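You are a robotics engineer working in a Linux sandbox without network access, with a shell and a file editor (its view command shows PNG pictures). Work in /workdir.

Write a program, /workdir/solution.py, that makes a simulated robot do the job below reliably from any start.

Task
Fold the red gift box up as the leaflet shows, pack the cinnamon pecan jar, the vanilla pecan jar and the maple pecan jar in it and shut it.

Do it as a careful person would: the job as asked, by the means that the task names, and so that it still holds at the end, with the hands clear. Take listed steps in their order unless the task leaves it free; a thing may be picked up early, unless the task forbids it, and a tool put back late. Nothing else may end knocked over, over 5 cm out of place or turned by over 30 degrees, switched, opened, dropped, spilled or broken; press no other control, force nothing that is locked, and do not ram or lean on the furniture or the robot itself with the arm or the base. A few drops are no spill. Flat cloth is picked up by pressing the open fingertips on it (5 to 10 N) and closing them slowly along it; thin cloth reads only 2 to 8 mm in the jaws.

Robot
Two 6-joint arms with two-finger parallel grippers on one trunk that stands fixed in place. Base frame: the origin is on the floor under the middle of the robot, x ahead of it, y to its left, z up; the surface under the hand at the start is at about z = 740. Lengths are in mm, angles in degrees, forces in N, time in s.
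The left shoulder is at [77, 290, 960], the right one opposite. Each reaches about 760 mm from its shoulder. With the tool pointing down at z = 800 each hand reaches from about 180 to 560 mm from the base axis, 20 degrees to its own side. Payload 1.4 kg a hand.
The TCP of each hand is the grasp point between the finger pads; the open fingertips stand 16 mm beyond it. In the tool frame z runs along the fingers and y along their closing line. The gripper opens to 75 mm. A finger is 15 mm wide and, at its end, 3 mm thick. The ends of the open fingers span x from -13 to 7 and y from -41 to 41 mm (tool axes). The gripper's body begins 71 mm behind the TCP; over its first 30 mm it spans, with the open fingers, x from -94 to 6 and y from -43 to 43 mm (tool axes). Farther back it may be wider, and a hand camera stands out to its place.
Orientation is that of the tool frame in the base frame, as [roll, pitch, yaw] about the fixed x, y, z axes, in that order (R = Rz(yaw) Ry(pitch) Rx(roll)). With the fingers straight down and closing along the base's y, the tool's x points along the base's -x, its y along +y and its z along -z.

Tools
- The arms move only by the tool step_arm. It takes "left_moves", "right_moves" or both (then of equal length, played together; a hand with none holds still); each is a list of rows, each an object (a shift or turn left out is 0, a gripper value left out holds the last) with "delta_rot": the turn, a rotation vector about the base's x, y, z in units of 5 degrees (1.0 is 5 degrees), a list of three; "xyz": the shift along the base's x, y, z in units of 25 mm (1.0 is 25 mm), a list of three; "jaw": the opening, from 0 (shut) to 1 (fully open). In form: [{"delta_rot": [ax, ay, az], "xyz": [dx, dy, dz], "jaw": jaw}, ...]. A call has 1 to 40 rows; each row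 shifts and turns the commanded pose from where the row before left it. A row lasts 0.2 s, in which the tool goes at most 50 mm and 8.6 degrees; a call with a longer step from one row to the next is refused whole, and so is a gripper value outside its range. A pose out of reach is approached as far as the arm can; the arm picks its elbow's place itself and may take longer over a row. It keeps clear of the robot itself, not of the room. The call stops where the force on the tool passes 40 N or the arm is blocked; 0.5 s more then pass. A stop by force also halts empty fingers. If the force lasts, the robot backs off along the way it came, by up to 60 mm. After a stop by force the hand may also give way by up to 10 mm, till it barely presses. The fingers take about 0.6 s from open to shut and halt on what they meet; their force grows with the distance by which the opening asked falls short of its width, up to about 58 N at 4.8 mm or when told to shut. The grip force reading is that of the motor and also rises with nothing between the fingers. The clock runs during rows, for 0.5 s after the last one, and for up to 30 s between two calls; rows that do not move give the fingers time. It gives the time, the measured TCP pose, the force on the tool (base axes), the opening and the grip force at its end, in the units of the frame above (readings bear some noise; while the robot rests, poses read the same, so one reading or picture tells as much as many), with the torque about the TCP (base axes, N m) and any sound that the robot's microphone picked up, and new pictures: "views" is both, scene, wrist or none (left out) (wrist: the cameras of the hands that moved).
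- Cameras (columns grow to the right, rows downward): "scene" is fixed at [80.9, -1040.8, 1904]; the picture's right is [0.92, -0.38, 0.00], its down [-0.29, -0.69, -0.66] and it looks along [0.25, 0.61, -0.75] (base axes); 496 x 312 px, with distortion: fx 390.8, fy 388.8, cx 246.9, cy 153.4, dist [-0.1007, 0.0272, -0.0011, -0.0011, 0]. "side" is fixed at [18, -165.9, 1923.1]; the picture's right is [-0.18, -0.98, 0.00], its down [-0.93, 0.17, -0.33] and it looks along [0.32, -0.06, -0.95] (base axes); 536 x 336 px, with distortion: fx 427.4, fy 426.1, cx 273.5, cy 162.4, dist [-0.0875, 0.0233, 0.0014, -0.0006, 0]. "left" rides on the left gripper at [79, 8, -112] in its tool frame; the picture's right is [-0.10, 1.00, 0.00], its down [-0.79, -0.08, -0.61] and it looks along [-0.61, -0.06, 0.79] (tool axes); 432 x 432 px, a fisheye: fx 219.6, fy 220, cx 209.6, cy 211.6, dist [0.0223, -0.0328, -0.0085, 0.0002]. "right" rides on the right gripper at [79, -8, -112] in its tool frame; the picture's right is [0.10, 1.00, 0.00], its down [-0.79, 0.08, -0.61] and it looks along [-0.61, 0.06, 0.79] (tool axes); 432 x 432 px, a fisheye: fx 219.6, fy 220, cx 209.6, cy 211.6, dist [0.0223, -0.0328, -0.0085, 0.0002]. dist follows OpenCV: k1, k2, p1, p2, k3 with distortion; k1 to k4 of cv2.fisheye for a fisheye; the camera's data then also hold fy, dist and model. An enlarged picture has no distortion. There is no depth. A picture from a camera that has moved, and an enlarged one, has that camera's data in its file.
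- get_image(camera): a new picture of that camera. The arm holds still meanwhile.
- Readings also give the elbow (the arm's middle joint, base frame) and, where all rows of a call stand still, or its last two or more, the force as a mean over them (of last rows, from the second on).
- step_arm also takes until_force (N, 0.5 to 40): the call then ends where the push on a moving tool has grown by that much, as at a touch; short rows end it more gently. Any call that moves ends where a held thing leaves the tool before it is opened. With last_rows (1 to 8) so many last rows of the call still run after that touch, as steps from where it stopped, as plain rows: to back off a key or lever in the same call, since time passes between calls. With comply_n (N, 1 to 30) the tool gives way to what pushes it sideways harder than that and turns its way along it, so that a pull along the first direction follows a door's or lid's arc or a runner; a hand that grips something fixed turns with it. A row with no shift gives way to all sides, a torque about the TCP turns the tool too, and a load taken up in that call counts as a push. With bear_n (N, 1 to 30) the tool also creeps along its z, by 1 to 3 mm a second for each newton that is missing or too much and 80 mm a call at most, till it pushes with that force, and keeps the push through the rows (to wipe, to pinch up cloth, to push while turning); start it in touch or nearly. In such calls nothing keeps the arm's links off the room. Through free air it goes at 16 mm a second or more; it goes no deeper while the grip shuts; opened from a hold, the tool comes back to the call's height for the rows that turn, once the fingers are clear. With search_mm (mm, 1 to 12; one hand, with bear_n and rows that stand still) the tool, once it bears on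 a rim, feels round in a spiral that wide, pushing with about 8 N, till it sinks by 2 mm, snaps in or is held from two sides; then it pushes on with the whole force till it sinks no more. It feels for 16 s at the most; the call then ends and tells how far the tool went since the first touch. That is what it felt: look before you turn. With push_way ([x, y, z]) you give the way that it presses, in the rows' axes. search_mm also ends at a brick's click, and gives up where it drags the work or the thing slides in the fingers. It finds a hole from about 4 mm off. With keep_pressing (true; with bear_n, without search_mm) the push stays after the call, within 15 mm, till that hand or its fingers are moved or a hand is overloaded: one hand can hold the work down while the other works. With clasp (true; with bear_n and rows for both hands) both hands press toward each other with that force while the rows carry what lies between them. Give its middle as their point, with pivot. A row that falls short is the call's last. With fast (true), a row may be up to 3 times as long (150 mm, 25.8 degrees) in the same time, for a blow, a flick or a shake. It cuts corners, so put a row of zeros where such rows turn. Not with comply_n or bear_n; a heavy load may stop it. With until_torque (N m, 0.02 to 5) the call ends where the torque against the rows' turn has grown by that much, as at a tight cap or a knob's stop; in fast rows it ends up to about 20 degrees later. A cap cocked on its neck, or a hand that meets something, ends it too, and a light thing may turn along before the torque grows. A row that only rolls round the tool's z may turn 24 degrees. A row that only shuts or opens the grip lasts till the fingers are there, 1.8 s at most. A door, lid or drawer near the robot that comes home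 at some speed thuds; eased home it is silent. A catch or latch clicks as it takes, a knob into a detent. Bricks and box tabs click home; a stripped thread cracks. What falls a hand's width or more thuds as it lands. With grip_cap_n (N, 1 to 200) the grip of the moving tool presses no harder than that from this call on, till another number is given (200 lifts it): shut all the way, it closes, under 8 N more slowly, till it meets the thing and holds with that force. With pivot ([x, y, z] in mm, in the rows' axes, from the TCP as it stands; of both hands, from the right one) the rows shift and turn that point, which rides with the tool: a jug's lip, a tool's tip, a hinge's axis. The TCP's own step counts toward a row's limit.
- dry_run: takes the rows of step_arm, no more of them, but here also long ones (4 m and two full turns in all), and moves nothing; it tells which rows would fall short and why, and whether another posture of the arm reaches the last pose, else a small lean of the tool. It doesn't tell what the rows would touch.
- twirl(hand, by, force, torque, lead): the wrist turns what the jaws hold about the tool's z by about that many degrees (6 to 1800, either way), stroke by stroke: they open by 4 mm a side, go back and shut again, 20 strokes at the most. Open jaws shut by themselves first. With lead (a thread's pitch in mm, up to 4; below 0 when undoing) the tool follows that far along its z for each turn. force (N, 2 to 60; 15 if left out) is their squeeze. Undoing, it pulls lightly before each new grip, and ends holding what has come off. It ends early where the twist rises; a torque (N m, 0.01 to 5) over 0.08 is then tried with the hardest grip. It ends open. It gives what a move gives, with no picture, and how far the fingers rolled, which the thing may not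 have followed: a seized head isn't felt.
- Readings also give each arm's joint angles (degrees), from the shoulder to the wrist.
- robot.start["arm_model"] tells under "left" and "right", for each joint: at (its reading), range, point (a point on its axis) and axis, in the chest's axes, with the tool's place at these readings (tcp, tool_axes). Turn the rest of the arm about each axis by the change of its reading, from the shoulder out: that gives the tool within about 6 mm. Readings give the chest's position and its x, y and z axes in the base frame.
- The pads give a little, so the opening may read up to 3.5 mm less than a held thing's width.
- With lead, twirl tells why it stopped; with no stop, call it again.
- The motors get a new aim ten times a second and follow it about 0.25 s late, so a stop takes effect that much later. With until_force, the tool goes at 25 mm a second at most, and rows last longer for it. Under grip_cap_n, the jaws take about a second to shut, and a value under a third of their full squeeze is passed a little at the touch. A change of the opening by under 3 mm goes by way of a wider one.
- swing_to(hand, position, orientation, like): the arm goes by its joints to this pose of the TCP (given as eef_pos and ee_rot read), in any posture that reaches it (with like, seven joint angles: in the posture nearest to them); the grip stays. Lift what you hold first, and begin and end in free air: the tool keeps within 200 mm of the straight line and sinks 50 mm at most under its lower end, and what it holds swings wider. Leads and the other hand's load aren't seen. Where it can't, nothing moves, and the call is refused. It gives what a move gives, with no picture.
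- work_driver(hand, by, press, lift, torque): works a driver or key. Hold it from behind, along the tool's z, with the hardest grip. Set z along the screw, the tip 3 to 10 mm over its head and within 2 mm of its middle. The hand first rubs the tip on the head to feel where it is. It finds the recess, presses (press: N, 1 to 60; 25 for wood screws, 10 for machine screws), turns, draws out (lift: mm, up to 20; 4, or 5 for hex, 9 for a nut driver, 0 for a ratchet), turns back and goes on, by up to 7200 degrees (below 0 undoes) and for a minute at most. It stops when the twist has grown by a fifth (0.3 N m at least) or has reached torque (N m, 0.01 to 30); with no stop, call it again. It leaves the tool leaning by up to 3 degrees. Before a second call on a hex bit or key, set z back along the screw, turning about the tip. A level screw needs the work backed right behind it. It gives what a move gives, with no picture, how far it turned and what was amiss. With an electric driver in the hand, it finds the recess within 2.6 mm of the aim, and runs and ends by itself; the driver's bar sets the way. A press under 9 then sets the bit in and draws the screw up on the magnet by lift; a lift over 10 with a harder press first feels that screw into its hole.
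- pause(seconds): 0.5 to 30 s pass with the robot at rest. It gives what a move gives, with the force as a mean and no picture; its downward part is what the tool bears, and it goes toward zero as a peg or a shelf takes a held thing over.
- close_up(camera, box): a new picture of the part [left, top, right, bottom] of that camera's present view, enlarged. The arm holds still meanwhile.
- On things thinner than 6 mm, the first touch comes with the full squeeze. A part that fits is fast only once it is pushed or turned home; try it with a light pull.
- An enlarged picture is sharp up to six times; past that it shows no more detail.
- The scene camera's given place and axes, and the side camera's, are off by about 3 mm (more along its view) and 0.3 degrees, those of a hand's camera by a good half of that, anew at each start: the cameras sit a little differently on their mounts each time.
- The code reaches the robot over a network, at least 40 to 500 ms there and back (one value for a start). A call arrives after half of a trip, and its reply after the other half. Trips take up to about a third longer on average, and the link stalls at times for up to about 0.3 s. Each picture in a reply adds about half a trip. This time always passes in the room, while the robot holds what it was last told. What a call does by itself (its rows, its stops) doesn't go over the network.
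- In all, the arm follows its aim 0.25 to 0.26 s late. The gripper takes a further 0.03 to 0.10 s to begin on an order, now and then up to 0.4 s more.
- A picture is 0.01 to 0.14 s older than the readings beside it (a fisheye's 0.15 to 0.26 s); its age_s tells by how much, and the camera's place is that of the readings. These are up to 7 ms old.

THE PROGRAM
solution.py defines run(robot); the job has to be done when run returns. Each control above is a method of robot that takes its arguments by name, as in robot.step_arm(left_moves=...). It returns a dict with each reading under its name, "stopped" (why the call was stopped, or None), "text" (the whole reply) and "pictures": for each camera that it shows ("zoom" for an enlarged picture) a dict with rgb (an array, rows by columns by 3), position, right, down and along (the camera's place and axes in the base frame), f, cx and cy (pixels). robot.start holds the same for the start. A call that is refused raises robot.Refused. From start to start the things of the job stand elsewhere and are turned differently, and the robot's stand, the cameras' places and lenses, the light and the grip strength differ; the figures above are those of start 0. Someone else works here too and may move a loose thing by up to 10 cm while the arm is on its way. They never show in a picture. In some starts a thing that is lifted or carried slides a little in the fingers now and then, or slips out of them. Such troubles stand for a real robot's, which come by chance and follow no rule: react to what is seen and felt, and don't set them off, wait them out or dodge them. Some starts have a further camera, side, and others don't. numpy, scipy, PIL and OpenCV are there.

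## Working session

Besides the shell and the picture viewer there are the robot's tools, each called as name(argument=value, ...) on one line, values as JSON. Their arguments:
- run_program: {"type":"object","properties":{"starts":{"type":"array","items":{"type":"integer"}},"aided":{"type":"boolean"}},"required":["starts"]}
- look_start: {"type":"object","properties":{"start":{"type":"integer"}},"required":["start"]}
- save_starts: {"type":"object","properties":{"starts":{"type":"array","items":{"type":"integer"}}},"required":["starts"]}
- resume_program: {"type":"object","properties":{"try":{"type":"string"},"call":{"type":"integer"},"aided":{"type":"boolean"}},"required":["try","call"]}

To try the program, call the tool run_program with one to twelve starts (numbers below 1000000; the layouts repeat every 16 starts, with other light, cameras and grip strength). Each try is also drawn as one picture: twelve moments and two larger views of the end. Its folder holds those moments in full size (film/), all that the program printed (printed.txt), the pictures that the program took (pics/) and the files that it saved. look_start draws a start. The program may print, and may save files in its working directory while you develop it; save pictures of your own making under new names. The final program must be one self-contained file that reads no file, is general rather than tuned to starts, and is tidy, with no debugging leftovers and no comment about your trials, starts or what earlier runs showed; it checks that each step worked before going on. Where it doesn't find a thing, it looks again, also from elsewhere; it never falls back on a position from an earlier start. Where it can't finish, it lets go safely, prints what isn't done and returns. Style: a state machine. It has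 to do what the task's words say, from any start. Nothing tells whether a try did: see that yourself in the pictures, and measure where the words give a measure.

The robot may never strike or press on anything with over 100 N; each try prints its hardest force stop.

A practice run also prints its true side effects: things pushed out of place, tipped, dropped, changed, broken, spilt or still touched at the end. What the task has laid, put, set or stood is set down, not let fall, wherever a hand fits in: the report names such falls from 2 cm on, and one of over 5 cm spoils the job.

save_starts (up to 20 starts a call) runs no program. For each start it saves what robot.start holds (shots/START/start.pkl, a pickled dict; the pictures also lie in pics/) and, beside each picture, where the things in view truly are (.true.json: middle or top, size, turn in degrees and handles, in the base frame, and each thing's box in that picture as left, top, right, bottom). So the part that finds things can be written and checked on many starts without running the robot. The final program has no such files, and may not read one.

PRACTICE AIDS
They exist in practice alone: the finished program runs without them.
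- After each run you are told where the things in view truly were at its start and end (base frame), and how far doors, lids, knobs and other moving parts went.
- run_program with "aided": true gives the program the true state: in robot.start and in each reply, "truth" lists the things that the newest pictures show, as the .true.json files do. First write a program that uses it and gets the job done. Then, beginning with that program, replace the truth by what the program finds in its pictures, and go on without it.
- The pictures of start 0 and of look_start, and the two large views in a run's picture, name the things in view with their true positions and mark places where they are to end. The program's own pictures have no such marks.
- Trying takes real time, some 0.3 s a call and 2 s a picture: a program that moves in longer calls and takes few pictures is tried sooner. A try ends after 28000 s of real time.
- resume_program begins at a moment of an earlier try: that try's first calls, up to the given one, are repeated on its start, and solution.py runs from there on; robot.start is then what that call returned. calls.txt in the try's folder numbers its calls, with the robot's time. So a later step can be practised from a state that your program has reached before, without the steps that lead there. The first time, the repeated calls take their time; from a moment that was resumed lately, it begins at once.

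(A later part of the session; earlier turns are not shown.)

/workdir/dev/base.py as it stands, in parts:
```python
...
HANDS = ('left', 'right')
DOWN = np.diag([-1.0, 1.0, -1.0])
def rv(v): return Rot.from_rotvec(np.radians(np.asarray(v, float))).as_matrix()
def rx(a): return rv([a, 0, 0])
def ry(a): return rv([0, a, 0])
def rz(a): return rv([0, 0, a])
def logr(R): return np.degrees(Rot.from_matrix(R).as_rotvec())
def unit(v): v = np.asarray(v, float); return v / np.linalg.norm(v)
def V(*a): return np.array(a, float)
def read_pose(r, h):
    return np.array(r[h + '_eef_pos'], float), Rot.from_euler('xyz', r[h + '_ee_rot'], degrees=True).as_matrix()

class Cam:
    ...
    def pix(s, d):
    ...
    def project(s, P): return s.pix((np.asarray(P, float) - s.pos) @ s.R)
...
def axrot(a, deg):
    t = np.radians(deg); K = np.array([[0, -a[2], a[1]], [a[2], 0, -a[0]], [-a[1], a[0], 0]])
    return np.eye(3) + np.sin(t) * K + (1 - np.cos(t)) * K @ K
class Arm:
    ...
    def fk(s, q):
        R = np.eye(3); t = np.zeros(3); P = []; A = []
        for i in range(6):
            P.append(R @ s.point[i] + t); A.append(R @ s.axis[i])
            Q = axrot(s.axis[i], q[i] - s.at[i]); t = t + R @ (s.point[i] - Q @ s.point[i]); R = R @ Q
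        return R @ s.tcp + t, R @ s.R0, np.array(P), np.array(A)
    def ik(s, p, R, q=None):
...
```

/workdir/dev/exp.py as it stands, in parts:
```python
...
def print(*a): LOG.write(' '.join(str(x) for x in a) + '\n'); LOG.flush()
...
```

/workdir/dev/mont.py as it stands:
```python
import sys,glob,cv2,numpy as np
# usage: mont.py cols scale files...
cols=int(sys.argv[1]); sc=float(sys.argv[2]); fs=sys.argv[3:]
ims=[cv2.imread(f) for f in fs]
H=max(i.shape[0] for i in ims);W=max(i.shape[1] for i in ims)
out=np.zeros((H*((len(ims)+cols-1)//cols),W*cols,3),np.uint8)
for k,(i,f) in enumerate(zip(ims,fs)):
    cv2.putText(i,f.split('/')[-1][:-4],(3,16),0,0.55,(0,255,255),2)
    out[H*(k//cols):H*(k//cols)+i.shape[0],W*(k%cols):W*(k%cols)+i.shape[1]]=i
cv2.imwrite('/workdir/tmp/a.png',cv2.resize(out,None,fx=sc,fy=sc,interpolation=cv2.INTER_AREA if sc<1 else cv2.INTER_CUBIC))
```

```bash
cd /workdir; timeout 200 python3 - <<'EOF'
exec(open('dev/base.py').read())
st=pickle.load(open('shots/2/start.pkl','rb'))
arm=Arm(st['arm_model']['right'])
rng = np.random.default_rng(0); n=0; p0,R0=V(440,-200,850),DOWN; q0=arm.ik(p0,R0)[0]; tries=0;t0=time.time()
while n<40 and tries<1500:
    tries+=1
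    P = V(rng.uniform(380, 560), rng.uniform(-200, 60), rng.uniform(800, 900))
    R = rx(rng.uniform(-40, 40)) @ ry(rng.uniform(-40, 30)) @ rz(rng.uniform(-70, 130)) @ DOWN
    w = logr(R @ R0.T); q=q0; ok=True
    for t in np.linspace(0, 1, 10):
        q, e = arm.ik(p0 + t * (P - p0), rv(w * t) @ R0, q)
        ok &= e < 1 and (q > arm.range[:, 0] + 4).all() and (q < arm.range[:, 1] - 4).all() and q[2] > 25
        if not ok: break
    if not ok: continue
    n+=1;p0,R0,q0=P,R,q
    if n>21 and n<28: print(n,tries,P.round(1),q.round(1))
print(n,tries,time.time()-t0)
EOF
cat runs/004_start2/printed.txt | head; ls -la --time-style=full-iso runs/004_start2 | head -8; uptime
```

```text
22 49 [ 482.7 -175.6  839.1] [ 27.3  66.9  40.7  82.8 123.2  12.6]
23 50 [456.3 -47.6 812.3] [ 25.1  47.3  78.1  46.6  55.3 -69.6]
24 51 [541.4 -48.3 804. ] [ 27.2  74.5  25.   72.4  75.1 -66.9]
25 52 [475.8  11.4 899.7] [ 43.1  59.9  34.5  71.5 117.   28.4]
26 55 [ 505.3 -114.7  817.5] [17.5 45.7 79.1 36.9 81.5 24.7]
27 57 [522.1 -55.2 822.2] [ 36.9  43.1  91.6  10.2 109.2 -40.2]
40 88 0.6278014183044434
total 5712
drwxr-xr-x 4 agent agent    4096 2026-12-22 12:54:20.780807243 +0000 .
drwxr-xr-x 5 agent agent    4096 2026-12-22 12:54:12.573915523 +0000 ..
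drwxr-xr-x 2 agent agent    4096 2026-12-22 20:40:54.080551337 +0000 .link
-rw-r--r-- 1 agent agent  472315 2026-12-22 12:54:15.049915628 +0000 g01.pkl
-rw-r--r-- 1 agent agent  231036 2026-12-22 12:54:15.053915628 +0000 g01.png
-rw-r--r-- 1 agent agent  472315 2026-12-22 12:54:15.617190309 +0000 g02.pkl
-rw-r--r-- 1 agent agent  200225 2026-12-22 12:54:15.621915652 +0000 g02.png
 20:42:25 up  7:52,  0 users,  load average: 0.22, 0.74, 0.90
```

```bash
cd /workdir; cat > dev/dog.py <<'EOF'
import threading as _th, os as _os
def _bark():
    open('WATCHDOG', 'w').write('fired'); _os._exit(3)
_dog = _th.Timer(LIMIT, _bark); _dog.daemon = True; _dog.start()
EOF
cat > mk.sh <<'EOF'
#!/bin/bash
# mk.sh seconds files...
L=$1; shift
(sed "s/LIMIT/$L/" /workdir/dev/dog.py; for f in "$@"; do cat /workdir/dev/$f.py; done) > /workdir/solution.py; python3 -m py_compile /workdir/solution.py; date
EOF
chmod +x mk.sh
cat > dev/model.py <<'EOF'
TABLE = 740.0
def _panels():
    def both(half): return half + [(x, -y) for x, y in half[::-1]]
    P = {'base': (None, None, None, both([(-56.5, 103.2), (56.5, 103.2)])),
         'front': ('base', (-56.5, 0), (-1, 0), both([(-56.5, 100.7), (-121.7, 100.7), (-121.7, 11), (-116.2, 9.5), (-112.2, 5.5), (-110.7, 0.5)])),
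         'back': ('base', (56.5, 0), (1, 0), both([(56.5, 100.7), (121.7, 100.7)])),
         'lid': ('back', (121.7, 0), (1, 0), both([(121.7, 92.5), (231.6, 92.5)])),
         'flap': ('lid', (231.6, 0), (1, 0), both([(231.6, 87.7), (266, 87.7), (275.2, 85.9), (283, 80.7), (288.2, 72.9), (290, 63.7)]))}
    ear = [(60, 100), (60, 148), (64, 152), (103.5, 152), (118, 127), (119.5, 100)]
    for k, s in (('L', 1), ('R', -1)):
        def side(poly): return [(x, s * y) for x, y in poly]
        P['outer' + k] = ('base', (0, s * 103.2), (0, s), side([(-56.5, 103.2), (-58, 109), (-58, 168.6), (58, 168.6), (58, 109), (56.5, 103.2)]))
        P['top' + k] = ('outer' + k, (0, s * 168.2), (0, s), side([(-53.7, 168.2), (-53.7, 175.1), (53.7, 175.1), (53.7, 168.2)]))
        P['inner' + k] = ('top' + k, (0, s * 175.1), (0, s), side([(-53.7, 175.1), (-51, 238.2), (51, 238.2), (53.7, 175.1)]))
        P['fear' + k] = ('front', (0, s * 100), (0, s), side([(-x, y) for x, y in ear]))
        P['bear' + k] = ('back', (0, s * 100), (0, s), side(ear))
        P['wing' + k] = ('lid', (0, s * 92), (0, s), side([(124.5, 92), (125.5, 103), (129, 113), (135, 123), (144, 132), (171, 148), (205, 148), (224.5, 92)]))
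    return P
PANELS = _panels()
CREASES = [n for n in PANELS if n != 'base']

def frames(ang):
    """Each panel's (R, t): flat sheet coordinates (z = 0 mid-card) to box coordinates (z = 0 on the table)."""
    F = {'base': (np.eye(3), V(0, 0, 1.5))}
    for n in CREASES:
        par, h, o, _ = PANELS[n]; R, t = F[par]; h = V(h[0], h[1], 0)
        Q = axrot((o[1], -o[0], 0), ang.get(n, 0.0)); F[n] = (R @ Q, t + R @ (h - Q @ h))
    return F

def _samples(gap=5.0):
    idx, pts, nrm = [], [], []
    for i, (n, (_, _, _, poly)) in enumerate(PANELS.items()):
        poly = np.array(poly, float); sg = np.sign(cv2.contourArea(poly.astype('f4'), True))
        for a, b in zip(poly, np.roll(poly, -1, 0)):
            L = np.linalg.norm(b - a); k = int(round(L / gap)); d = (b - a) / L
            for t in (np.arange(k) + .5) / max(k, 1):
                idx.append(i); pts.append(np.r_[a + t * (b - a), 0]); nrm.append([sg * d[1], -sg * d[0], 0])
    return np.array(idx), np.array(pts), np.array(nrm)
S_IDX, S_PTS, S_NRM = _samples()
def _masks():
    M = np.zeros((len(PANELS), 900, 1000), np.uint8)
    for m, (_, _, _, poly) in zip(M, PANELS.values()):
        cv2.fillPoly(m, [np.round((np.array(poly)[:, ::-1] + (250, 140)) * 2).astype('i4')], 1)
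    return M
MASKS = _masks()
def inside(i, xy):
    return MASKS[i][np.clip(np.round((xy[..., 0] + 140) * 2), 0, 899).astype(int), np.clip(np.round((xy[..., 1] + 250) * 2), 0, 999).astype(int)] > 0
def first_hit(F, eye, D):
    """Distance along each unit ray D from eye (box coordinates) to the first panel."""
    best = np.full(len(D), np.inf)
    for i, (R, t) in enumerate(F.values()):
        e = (eye - t) @ R; d = D @ R; k = (np.sign(e[2]) * 1.5 - e[2]) / (d[:, 2] + 1e-12)
        best = np.where((k > 0) & (k < best) & inside(i, e[:2] + k[:, None] * d[:, :2]), k, best)
    return best
def redness(rgb):
    a = rgb.astype('f4'); c = a[..., 0] - 2 * a[..., 1] + a[..., 2]
    return c, c / (a.sum(-1) + 30)
def sample(img, uv): return cv2.remap(img, uv[..., 0].astype('f4'), uv[..., 1].astype('f4'), cv2.INTER_LINEAR, borderMode=cv2.BORDER_REPLICATE)
EOF
cat > dev/cal1.py <<'EOF'
exec(open('dev/base.py').read()); exec(open('dev/model.py').read())
import json,glob
np.set_printoptions(precision=1, suppress=True, linewidth=200)
free=~np.any([inside(i,(S_PTS+2.5*S_NRM)[:,:2]) for i in range(len(PANELS))],0)
PT=S_PTS[free]+V(0,0,3);NR=S_NRM[free]
for sx in(1,-1):
  for sy in (1,-1):
    for x in np.linspace(21,38,5):
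        PT=np.r_[PT,[[sx*x,sy*94.1,3],[sx*x,sy*99,3]]];NR=np.r_[NR,[[0,sy,0],[0,-sy,0]]]
def fit(c,Rb,tb,show=None):
    P=PT@Rb.T+tb;N=NR@Rb.T;T=np.cross(N,[0,0,1])
    ch,rho=redness(c.rgb); g=c.rgb[...,1].astype('f4'); p0,R0=c.pos.copy(),c.R.copy()
    def pr(x,P): return c.pix((P-p0-x[:3])@(rv(x[3:])@R0))
    x=np.zeros(6)
    for rad in (30,24,16,10,6,4,3,3):
        u=pr(x,P);t=pr(x,P+T)-u;n=np.c_[t[:,1],-t[:,0]];n/=np.linalg.norm(n,axis=1)[:,None];n*=np.sign(((pr(x,P+N)-u)*n).sum(1))[:,None]
        ks=np.arange(-rad-2,rad+2.01,.5);L=u[:,None]+ks[None,:,None]*n[:,None]
        C=sample(ch,L);Rr=sample(rho,L);G=sample(g,L)
        sc=(C[:,2:-6]-C[:,6:-2]);good=(Rr[:,:-8]>.17)&(Rr[:,8:]<.08)&(G[:,8:]>G[:,:-8]*1.25)
        k=np.argmax(np.where(good,sc-np.abs(ks[4:-4])*.5,-1),1);i=np.arange(len(k));ok=good[i,k]&(np.linalg.norm(u-c.c,axis=1)<205)&(u>3).all(1)&(u<428).all(1)
        W=np.stack([C[i,k+j] for j in range(9)],1);d=np.maximum(W[:,:-1]-W[:,1:],0)**2+1e-6
        off=ks[k]+(d*(np.arange(8)*.5+.25)).sum(1)/d.sum(1)
        tg=u+n*off[:,None]
        r=least_squares(lambda x:np.r_[((pr(x,P[ok])-tg[ok])*n[ok]).sum(1),x/V(15,15,15,5,5,5)*rad/8],x,loss='cauchy',f_scale=rad/6);x=r.x
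    cov=np.linalg.inv(r.jac.T@r.jac)*.3**2
    c.pos=p0+x[:3];c.R=rv(x[3:])@R0
    if show:
        im=cv2.resize(c.rgb[...,::-1],None,fx=2,fy=2)
        for q,o in zip(c.project(P),ok): cv2.circle(im,(int(q[0]*2+1),int(q[1]*2+1)),1,(255,0,0) if o else (0,255,255),-1)
        cv2.imwrite(show,im)
    return x,ok.sum(),np.median(np.abs(r.fun)),np.sqrt(np.diag(cov))
if __name__=='__main__':
    st=pickle.load(open('shots/2/start.pkl','rb'))
    arm=Arm(st['arm_model']['right']); c0=Cam(st['pictures']['right']); p,R=read_pose(st,'right')
    Rc=R.T@c0.R; pc=R.T@(c0.pos-p);out=[]
    for k,f in enumerate(sorted(glob.glob('runs/004_start2/pics/*right.json'))):
        c=Cam(json.load(open(f)));c.rgb=cv2.imread(f[:-4]+'png')[...,::-1]
        R=c.R@Rc.T; p=c.pos-R@pc;q,e=arm.ik(p,R)
        x,n,m,sd=fit(c,rz(21.6),V(456,-58.3,740),'tmp/f%02d.png'%k)
        R1=c.R@Rc.T; p1=c.pos-R1@pc
        print(k,n,'%.2f'%m,'sd',sd[:3].max().round(1),'dp',p1-p,'dR',x[3:],'tool',R.T@x[3:],'q',q.round(),'dq',arm.ik(p1,R1,q)[0]-q)
        out.append((p,R,q,p1,R1,sd,m))
    pickle.dump(out,open('tmp/cal.pkl','wb'))
EOF
timeout 200 python3 dev/cal1.py; python3 dev/mont.py 3 0.55 tmp/f0[023456].png
```

```text
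0 277 0.11 sd 0.5 dp [ 3.7 -8.2 -3. ] dR [-3.5  1.9  1.2] tool [ 3.5  1.9 -1.3] q [33. 19. 89. 72. 90. 32.] dq [-0.4  3.2 -3.2  3.4  2.  -1.6]
1 187 0.12 sd 0.4 dp [ 9.3 -4.3  4.7] dR [-3.3  2.7  1.2] tool [-0.3  3.4 -2.7] q [ 32.  60.  62.  82. 125. -34.] dq [-0.6  4.5 -7.6  5.7  2.  -1.2]
2 260 0.13 sd 0.2 dp [ 0.5 -4.4 -6.2] dR [-2.9  2.5  0.9] tool [-0.8  3.6  1.2] q [ 15.  55.  46.  77.  51. -46.] dq [  0.2   6.6 -11.3   8.5   2.1  -0.9]
3 183 0.11 sd 0.3 dp [ 0.7 -6.1 -6.2] dR [-2.9  2.8  0.8] tool [ 3.3  2.5 -0.1] q [17. 57. 59. 55. 74. 26.] dq [-0.   5.  -8.4  7.3  1.9 -1.1]
4 215 0.11 sd 0.2 dp [  2.1  -5.4 -11.4] dR [-3.5  2.8 -0.1] tool [ 0.3  4.4 -0.1] q [ 19.  29. 107.  10.  72. -22.] dq [ 0.1  3.3 -4.3  5.2  2.  -1.2]
5 215 0.15 sd 0.3 dp [  1.7  -1.  -12.2] dR [-2.5  3.1  0.6] tool [ 3.9 -0.7 -0.4] q [  7.  20. 124.   8.  72.  76.] dq [ 0.5  3.1 -3.6  4.1  1.9 -1. ]
6 243 0.10 sd 0.1 dp [ 2.8 -7.4 -6.2] dR [-3.7  2.8  0.7] tool [-1.1  4.3 -1.5] q [ 26.  32. 105.  23.  93. -37.] dq [-0.3  3.5 -4.6  5.1  1.7 -1.5]
7 198 0.10 sd 0.4 dp [  6.   -8.3 -14.7] dR [-4.4  2.   0.1] tool [-0.6  4.6 -1.4] q [ 38.  25. 111.  -1.  87. -27.] dq [-0.6  3.3 -3.8  4.8  1.2 -2.1]
8 274 0.11 sd 0.2 dp [  3.3  -8.2 -12.7] dR [-4.   1.7  0.9] tool [ 4.4  0.2 -0.5] q [36. 38. 81. 40. 74. 63.] dq [-0.4  3.6 -4.7  5.3  1.7 -2. ]
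9 279 0.12 sd 0.2 dp [ 1.3 -7.7 -9.5] dR [-3.6  2.5  0.8] tool [ 3.9  1.2 -1.8] q [27. 25. 94. 40. 95. 49.] dq [-0.3  3.3 -3.6  4.   1.6 -1.6]
10 136 0.09 sd 0.5 dp [  6.2 -11.3 -10.6] dR [-4.5  1.6  0.3] tool [-2.   4.3 -0.5] q [ 41.  46.  84.  25.  79. -50.] dq [-0.7  3.6 -5.3  6.1  1.8 -1.9]
11 237 0.08 sd 0.2 dp [ 4.3 -8.  -7.6] dR [-4.2  2.1  0.8] tool [-0.9  4.3 -1.8] q [ 36.  22. 122.  12.  93. -33.] dq [-0.5  3.4 -3.8  4.4  1.5 -2. ]
12 168 0.10 sd 0.2 dp [  2.8  -0.7 -13.4] dR [-2.8  2.7  0.5] tool [3.9 0.3 0.4] q [13. 48. 85. 17. 59. 61.] dq [ 0.3  3.5 -5.6  6.   1.8 -1.3]
13 227 0.13 sd 0.2 dp [  4.9 -10.4  -9. ] dR [-4.5  1.7  0.8] tool [ 2.   3.7 -2.5] q [ 45.  47.  68.  41. 103.   8.] dq [-0.6  3.9 -5.5  5.4  1.3 -2.1]
14 320 0.12 sd 0.2 dp [ 4.  -4.5 -9.8] dR [-3.6  3.  -0. ] tool [-2.6  3.3 -2. ] q [ 26.  13. 120.   9. 102. -60.] dq [-0.2  3.6 -3.6  4.1  1.5 -1.3]
15 256 0.09 sd 0.1 dp [  4.2  -8.3 -11.5] dR [-3.8  2.5  0.3] tool [ 3.   2.9 -1.7] q [ 28.  21. 130.  -8.  92.  23.] dq [-0.6  3.1 -3.6  4.4  1.3 -2. ]
16 252 0.08 sd 0.3 dp [-0.7 -3.1 -4.9] dR [-2.6  2.8  1.3] tool [ 3.8  0.9 -1. ] q [ 10.  20. 103.  49.  81.  48.] dq [ 0.5  3.  -3.4  3.8  2.  -1. ]
17 266 0.11 sd 0.2 dp [ 3.  -7.1 -2.2] dR [-3.6  2.8  0.9] tool [-2.6  3.6 -1.3] q [ 29.  54.  50.  73.  94. -59.] dq [ -0.2   6.5 -10.9   8.5   1.8  -1.2]
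18 146 0.13 sd 0.6 dp [ 5.2 -9.9 -9. ] dR [-4.5  1.7  0.8] tool [-4.2  2.4 -0.4] q [ 36.  25. 114.  22.  74. -88.] dq [-0.6  3.3 -4.2  5.5  2.1 -2.2]
19 138 0.11 sd 0.2 dp [  2.7  -6.5 -13.4] dR [-3.9  2.   0.9] tool [ 3.9  1.9 -0.7] q [30. 56. 66. 32. 74. 42.] dq [-0.1  4.7 -7.7  7.1  1.7 -1.9]
20 174 0.12 sd 0.6 dp [ 4.1 -8.5 -1.8] dR [-3.1  2.4  1.1] tool [ 2.4 -1.9 -2.7] q [ 35.  47.  67.  74. 122. 104.] dq [-0.7  3.5 -5.2  4.5  1.5 -1.8]
21 259 0.13 sd 0.3 dp [ 0.6 -2.  -9.1] dR [-3.2  2.6  0.7] tool [-2.   3.7  0.7] q [ 17.  46.  60.  55.  56. -56.] dq [ 0.5  5.  -8.   7.1  2.1 -1.1]
22 226 0.13 sd 0.2 dp [ 1.3 -4.8 -9.2] dR [-3.8  2.6  0.7] tool [-2.3  3.9 -1.2] q [ 27.  45.  65.  46.  85. -53.] dq [ 0.1  4.6 -7.   6.5  1.8 -1.4]
23 166 0.10 sd 0.4 dp [ 0.9 -6.3 -1.2] dR [-3.6  3.8  1.1] tool [ 2.3  3.3 -3.5] q [ 27.  68.  39.  81. 123.  12.] dq [ -0.1  11.  -20.1   7.    1.7  -1.2]
24 166 0.09 sd 0.6 dp [ 2.7 -5.  -6.3] dR [-3.6  2.   1.1] tool [-2.5  3.3  0.7] q [ 25.  47.  77.  47.  56. -69.] dq [ 0.1  4.  -6.7  6.7  2.3 -1.4]
25 182 0.12 sd 0.1 dp [-21.  -19.1 -25.3] dR [-5.4  5.7  0.9] tool [-6.2  4.8  0.7] q [ 27.  76.  21.  74.  75. -67.] dq [-0.1  6.2 -7.1  8.6  2.1 -1.2]
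```

View /workdir/tmp/a.png

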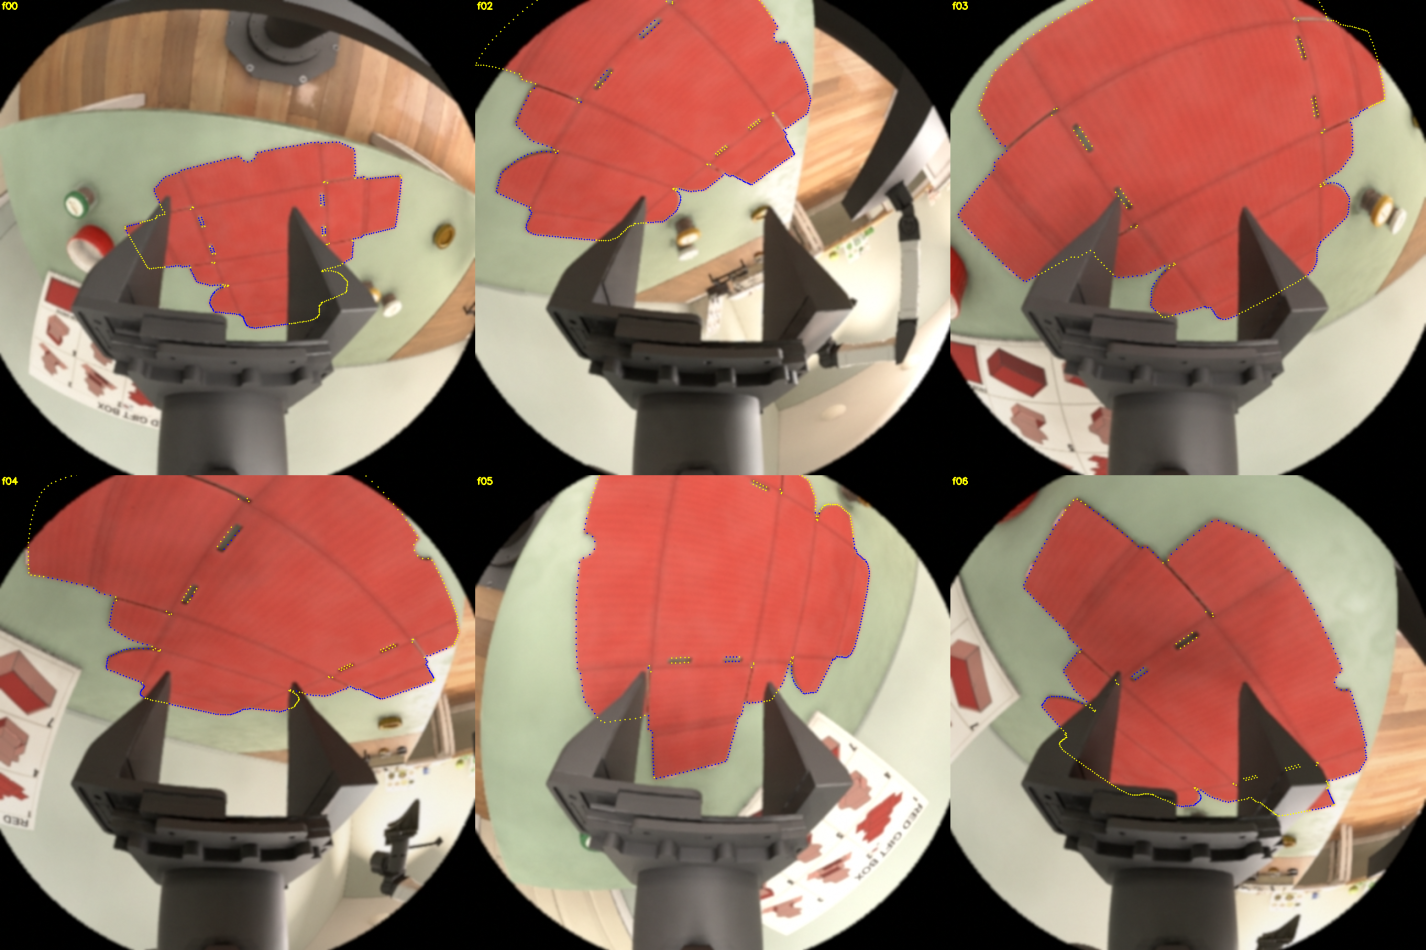

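```bash
cd /workdir; cat > dev/cal2.py <<'EOF'
exec(open('dev/base.py').read())
np.set_printoptions(precision=2, suppress=True, linewidth=200)
st=pickle.load(open('shots/2/start.pkl','rb')); arm=Arm(st['arm_model']['right'])
D=pickle.load(open('tmp/cal.pkl','rb'))[:25]
def feats(q):
    p,R,P,A=arm.fk(q); J=np.vstack([np.cross(A,p-P).T*np.pi/180,A.T]); f={}
    f['off']=J
    f['gain']=J*((q-V(28,40,85,40,90,0))/57)
    com=[None,(P[1]+P[2])/2,(P[2]+P[3])/2,P[3],P[4],p+R@V(-44,0,-130)];m=[0,1.2,1.0,.4,.35,.7]
    tau=np.array([sum(m[k]*9.8e-3*A[j]@np.cross(com[k]-P[j],[0,0,-1]) for k in range(max(j,1),6)) for j in range(6)])
    f['grav']=(J*tau)[:,1:5]
    f['sgn']=(J*np.tanh(tau/.05))[:,3:5]
    f['base']=np.vstack([np.eye(3),np.zeros((3,3))])
    f['baser']=np.vstack([np.cross(np.eye(3)[:2],p-P[0]).T*np.pi/180,np.eye(3)[:2].T])
    f['tool']=np.vstack([R,np.zeros((3,3))])
    f['toolr']=np.vstack([np.zeros((3,2)),R[:,:2]])
    f['len']=np.vstack([np.c_[unit(P[2]-P[1]),unit(P[3]-P[2])],np.zeros((3,2))])
    return f
Fs=[feats(d[2]) for d in D]; y=np.array([np.r_[d[3]-d[0],logr(d[4]@d[1].T)] for d in D]); w=np.tile([1,1,1,4,4,4],len(D))
for keys in (['off'],['off','base'],['off','tool'],['off','base','tool'],['off','base','tool','grav'],['off','base','tool','gain'],['off','base','tool','sgn'],['off','base','tool','baser'],['off','base','tool','toolr'],['off','base','tool','len'],['off','base','tool','grav','baser','toolr'],list(Fs[0])):
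    X=np.vstack([np.hstack([f[k] for k in keys]) for f in Fs])*w[:,None]
    b=np.linalg.solve(X.T@X+.02*np.eye(X.shape[1]),X.T@(y.ravel()*w)); r=((X@b)/w).reshape(-1,6)-y
    print(keys,'rms',r.std(0),'\n    ',b)
EOF
timeout 100 python3 dev/cal2.py
timeout 300 python3 - <<'EOF'
__name__='x'
exec(open('dev/cal1.py').read())
for s in range(16):
    st=pickle.load(open('shots/%d/start.pkl'%s,'rb')); b=json.load(open('shots/%d/pics/000_scene.true.json'%s))['things'][0]
    for h in HANDS:
        arm=Arm(st['arm_model'][h]); c=Cam(st['pictures'][h]); p,R=read_pose(st,h);Rc=R.T@c.R; pc=R.T@(c.pos-p)
        try: x,n,m,sd=fit(c,rz(b['yaw']+90),V(*b['centre'][:2],740))
        except Exception as e: continue
        R1=c.R@Rc.T; p1=c.pos-R1@pc
        if n>120 and m<.2: print(s,h,n,'%.2f'%m,'dp',p1-p,'dR',x[3:],'dq',arm.ik(p1,R1)[0]-arm.at,pc)
EOF
```

```text
['off'] rms [2.58 2.93 2.4  0.3  0.29 0.27] 
     [-0.15  3.14 -4.1   4.71  1.77 -1.5 ]
['off', 'base'] rms [0.91 1.02 1.1  0.28 0.24 0.27] 
     [ 0.29  0.62 -0.28  3.6   1.8  -1.12 13.23  2.43 -1.52]
['off', 'tool'] rms [2.56 2.98 2.31 0.3  0.29 0.27] 
     [-0.14  2.97 -3.95  4.73  1.77 -1.48 -0.61 -0.33  0.78]
['off', 'base', 'tool'] rms [0.92 1.02 1.08 0.29 0.25 0.27] 
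     [ 0.28  0.62 -0.28  3.59  1.8  -1.14 13.29  2.44 -1.48  0.07  0.22  0.01]
['off', 'base', 'tool', 'grav'] rms [0.83 1.04 0.97 0.21 0.18 0.26] 
     [ 0.19 -0.51 -0.2   3.65  1.74 -1.25 13.66  3.18 -2.71  0.03  0.27  1.84  0.06  0.    0.94  2.1 ]
['off', 'base', 'tool', 'gain'] rms [0.83 0.98 0.98 0.21 0.19 0.26] 
     [ 0.23 -0.08 -0.09  4.1   1.75 -1.21 14.17  3.2  -4.19 -0.07  0.23  1.12 -0.2   0.14 -0.4  -0.72 -0.45 -0.05]
['off', 'base', 'tool', 'sgn'] rms [0.96 1.02 1.02 0.21 0.23 0.26] 
     [ 0.21  0.59 -0.17  3.26  1.74 -1.23 13.09  2.76  0.04  0.15  0.22  1.28  0.33  0.21]
['off', 'base', 'tool', 'baser'] rms [0.91 0.92 0.94 0.28 0.23 0.19] 
     [ 0.28  0.65 -0.29  3.64  1.25 -0.94 13.73  1.84 -2.12 -0.05 -0.09 -0.18 -0.53 -0.36]
['off', 'base', 'tool', 'toolr'] rms [0.91 1.05 1.1  0.24 0.22 0.26] 
     [ 0.27  0.56 -0.25  3.5   1.87 -1.14 12.89  2.53 -1.81  0.11  0.25  0.07 -0.15  0.21]
['off', 'base', 'tool', 'len'] rms [0.85 0.98 1.08 0.29 0.25 0.27] 
     [ 0.28  0.55 -0.29  3.68  1.8  -1.14 14.87  3.25 -2.76 -0.06  0.22 -0.43 -0.27 -1.58]
['off', 'base', 'tool', 'grav', 'baser', 'toolr'] rms [0.84 0.9  0.81 0.16 0.15 0.18] 
     [ 0.22 -0.12 -0.12  3.64  1.32 -1.03 13.9   2.58 -3.47 -0.09 -0.01  1.52  0.06 -0.02  0.81  2.24 -0.35 -0.58 -0.13  0.14]
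['off', 'gain', 'grav', 'sgn', 'base', 'baser', 'tool', 'toolr', 'len'] rms [0.74 0.89 0.67 0.12 0.14 0.18] 
     [ 0.23  3.18 -1.33  3.17  1.29 -1.   -0.11  1.96  0.    0.01  0.88 -0.06 -0.27  0.29  0.69  3.61  0.06  0.28 14.63  2.9  -0.71 -0.43 -0.51 -0.02 -0.1   1.3  -0.15  0.14 -0.82 -0.29]
0 left 361 0.13 dp [ 0.3 -0.8 -1.8] dR [ 1.8 -0.3 -1.1] dq [ 1.   0.9 -0.8  0.6  1.7 -0.1] [  78.1    7.3 -112.3]
0 right 372 0.15 dp [ 0.1 -2.2 -0.5] dR [-1.8 -0.6  1.9] dq [ 0.8  0.3 -0.4  0.5  1.9 -1.1] [  79.1   -8.2 -112.3]
1 left 192 0.08 dp [ 6.4 -3.   0.8] dR [-0.3  2.1  3.9] dq [ 0.6  3.2 -3.4  2.3  0.3  4.5] [  78.     8.3 -112.1]
1 right 349 0.14 dp [ 1.  -0.8 -0.5] dR [-1.8 -1.2  2.9] dq [ 1.2 -0.4  0.5 -0.8  2.  -1.7] [  78.5   -8.  -112.6]
2 left 187 0.07 dp [-3.6  1.4  2.5] dR [-0.3  0.6  3.6] dq [-0.7  0.5 -1.2  1.4  0.1  2.9] [  78.2    7.4 -112. ]
2 right 277 0.11 dp [ 4.1 -8.8 -3.1] dR [-3.5  1.9  1.6] dq [-0.5  3.2 -3.1  3.4  1.9 -2. ] [  78.9   -8.3 -112.3]
3 left 236 0.13 dp [2.6 3.3 1.6] dR [ 2.7 -1.1  3. ] dq [ 0.4  0.4 -1.   1.3  2.9  3.4] [  79.     6.8 -112. ]
3 right 351 0.13 dp [0.2 2.7 0.1] dR [ 1.   1.8 -3.7] dq [-0.7  1.4 -1.2  1.4 -1.3  2.9] [  79.5   -8.  -112.6]
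4 left 236 0.15 dp [-0.2 -0.5  3.3] dR [ 1.8 -0.6  3.1] dq [ 0.6 -0.4 -0.3  0.4  1.9  3.7] [  78.4    8.3 -112.2]
4 right 358 0.12 dp [-0.5  1.6 -1.1] dR [-0.8  0.4 -2.6] dq [ 0.1  0.6 -0.5  0.7  0.2  2.8] [  78.5   -8.  -112.2]
5 left 314 0.09 dp [1.1 1.3 2.8] dR [-1.3 -0.7 -3.1] dq [-0.5 -0.6 -0.1 -0.2 -1.2 -3.6] [  79.2    6.9 -112. ]
5 right 266 0.10 dp [-0.3  4.4 -1.3] dR [ 1.1 -1.5 -1.4] dq [ 0.6 -1.3  1.9 -2.4  0.4  1.9] [  79.6   -7.7 -112.6]
6 left 260 0.15 dp [ 4.8  2.5 -0.6] dR [ 1.3 -0.7 -2.5] dq [ 0.4  0.6 -0.7 -0.3  1.5 -2.1] [  80.     7.9 -112.3]
6 right 333 0.15 dp [-0.3 -2.7  0.5] dR [ 0.8  1.  -2.9] dq [-1.1 -0.5  0.9 -0.1 -1.2  1.8] [  78.9   -6.9 -112.6]
7 left 335 0.11 dp [1.2 3.2 0.1] dR [1.2 0.6 4.2] dq [-0.6  0.6 -0.8  1.4  0.7  3.6] [  78.4    7.6 -112.1]
7 right 319 0.12 dp [-0.4 -3.7  4.9] dR [-0.8  1.1  1.2] dq [-0.3  1.  -2.1  2.2  0.2 -1.5] [  79.1   -8.2 -112.3]
8 left 314 0.10 dp [ 0.5  9.9 -1.9] dR [ 3.1  0.2 -0.2] dq [-0.2  0.7 -0.3  1.8  2.3 -0.4] [  79.7    7.1 -112.1]
8 right 376 0.14 dp [ 0.1  0.9 -1.1] dR [-0.6 -2.8 -1.3] dq [ 0.6 -2.3  2.6 -2.8  1.4  1.8] [  79.4   -7.1 -112.4]
9 left 197 0.09 dp [-0.4  3.5  0.2] dR [-0.2 -1.3  0.2] dq [-0.9 -0.2  0.1 -0.7 -1.  -0.6] [  79.3    6.8 -112.4]
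9 right 353 0.15 dp [ 1.4 -7.6 -1.1] dR [-1.9  2.   0.7] dq [-0.9  1.9 -2.2  3.   0.4 -1.6] [  79.4   -7.3 -112.4]
10 left 348 0.12 dp [ 0.  -1.   1.4] dR [-0.4 -0.5  0.3] dq [ 0.  -0.5  0.2 -0.3 -0.3  0.3] [  78.9    8.6 -112.4]
10 right 313 0.11 dp [ 2.5 -5.6 -1.7] dR [-2.   1.6 -1.3] dq [-0.9  1.7 -1.5  2.3  0.4  0.4] [  78.3   -7.4 -112.8]
11 left 338 0.10 dp [0.4 8.  3.4] dR [-0.5  4.6  1.3] dq [-2.2  3.5 -4.5  5.2 -1.8 -1. ] [  80.     7.6 -112.1]
11 right 332 0.14 dp [-1.6 -1.1  1.8] dR [ 0.5  1.  -3.3] dq [-0.9 -0.2  0.   0.8 -0.9  2.5] [  79.7   -7.4 -112.3]
12 left 219 0.13 dp [ 0.8 -1.5 -0.4] dR [-2.6  1.4  3.4] dq [-1.4  1.5 -1.5  1.4 -2.6  1.9] [  79.2    8.5 -112.4]
12 right 291 0.14 dp [ 0.3 -3.8 -0.9] dR [-1.6 -0.3 -1.6] dq [-0.   0.2 -0.1  0.9  1.4  1.6] [  78.6   -7.4 -112.6]
13 left 312 0.13 dp [-0.9 -3.9  0.4] dR [-0.1 -2.8  3.5] dq [ 1.3 -1.9  1.6 -1.8  1.8  4.7] [  78.7    7.1 -112.5]
13 right 290 0.13 dp [-1.5  1.2  1.3] dR [ 0.3 -0.5  0.1] dq [ 0.2 -0.8  0.7 -0.5 -0.1  0.1] [  79.4   -8.  -112.4]
14 left 209 0.08 dp [-8.   8.   2.5] dR [ 1.2 -3.7 -0.4] dq [-3.  -3.5  2.6 -2.8 -1.5 -3.4] [  79.7    7.7 -112.3]
14 right 297 0.15 dp [-1.  -2.4 -0. ] dR [-1.2 -0.2 -1.1] dq [ 0.2 -0.   0.   0.7  1.1  1.4] [  78.9   -7.4 -112.5]
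15 left 321 0.12 dp [-0.8  1.9  1. ] dR [-1.8  1.7  3.3] dq [-1.7 -0.3  0.5  0.2 -2.5  1.6] [  78.9    6.7 -112.2]
15 right 310 0.11 dp [-0.3  0.2  0.3] dR [-1.4  0.4  4.5] dq [ 1.3  0.7 -0.9  0.9  1.3 -3.1] [  79.3   -8.  -112.2]
```

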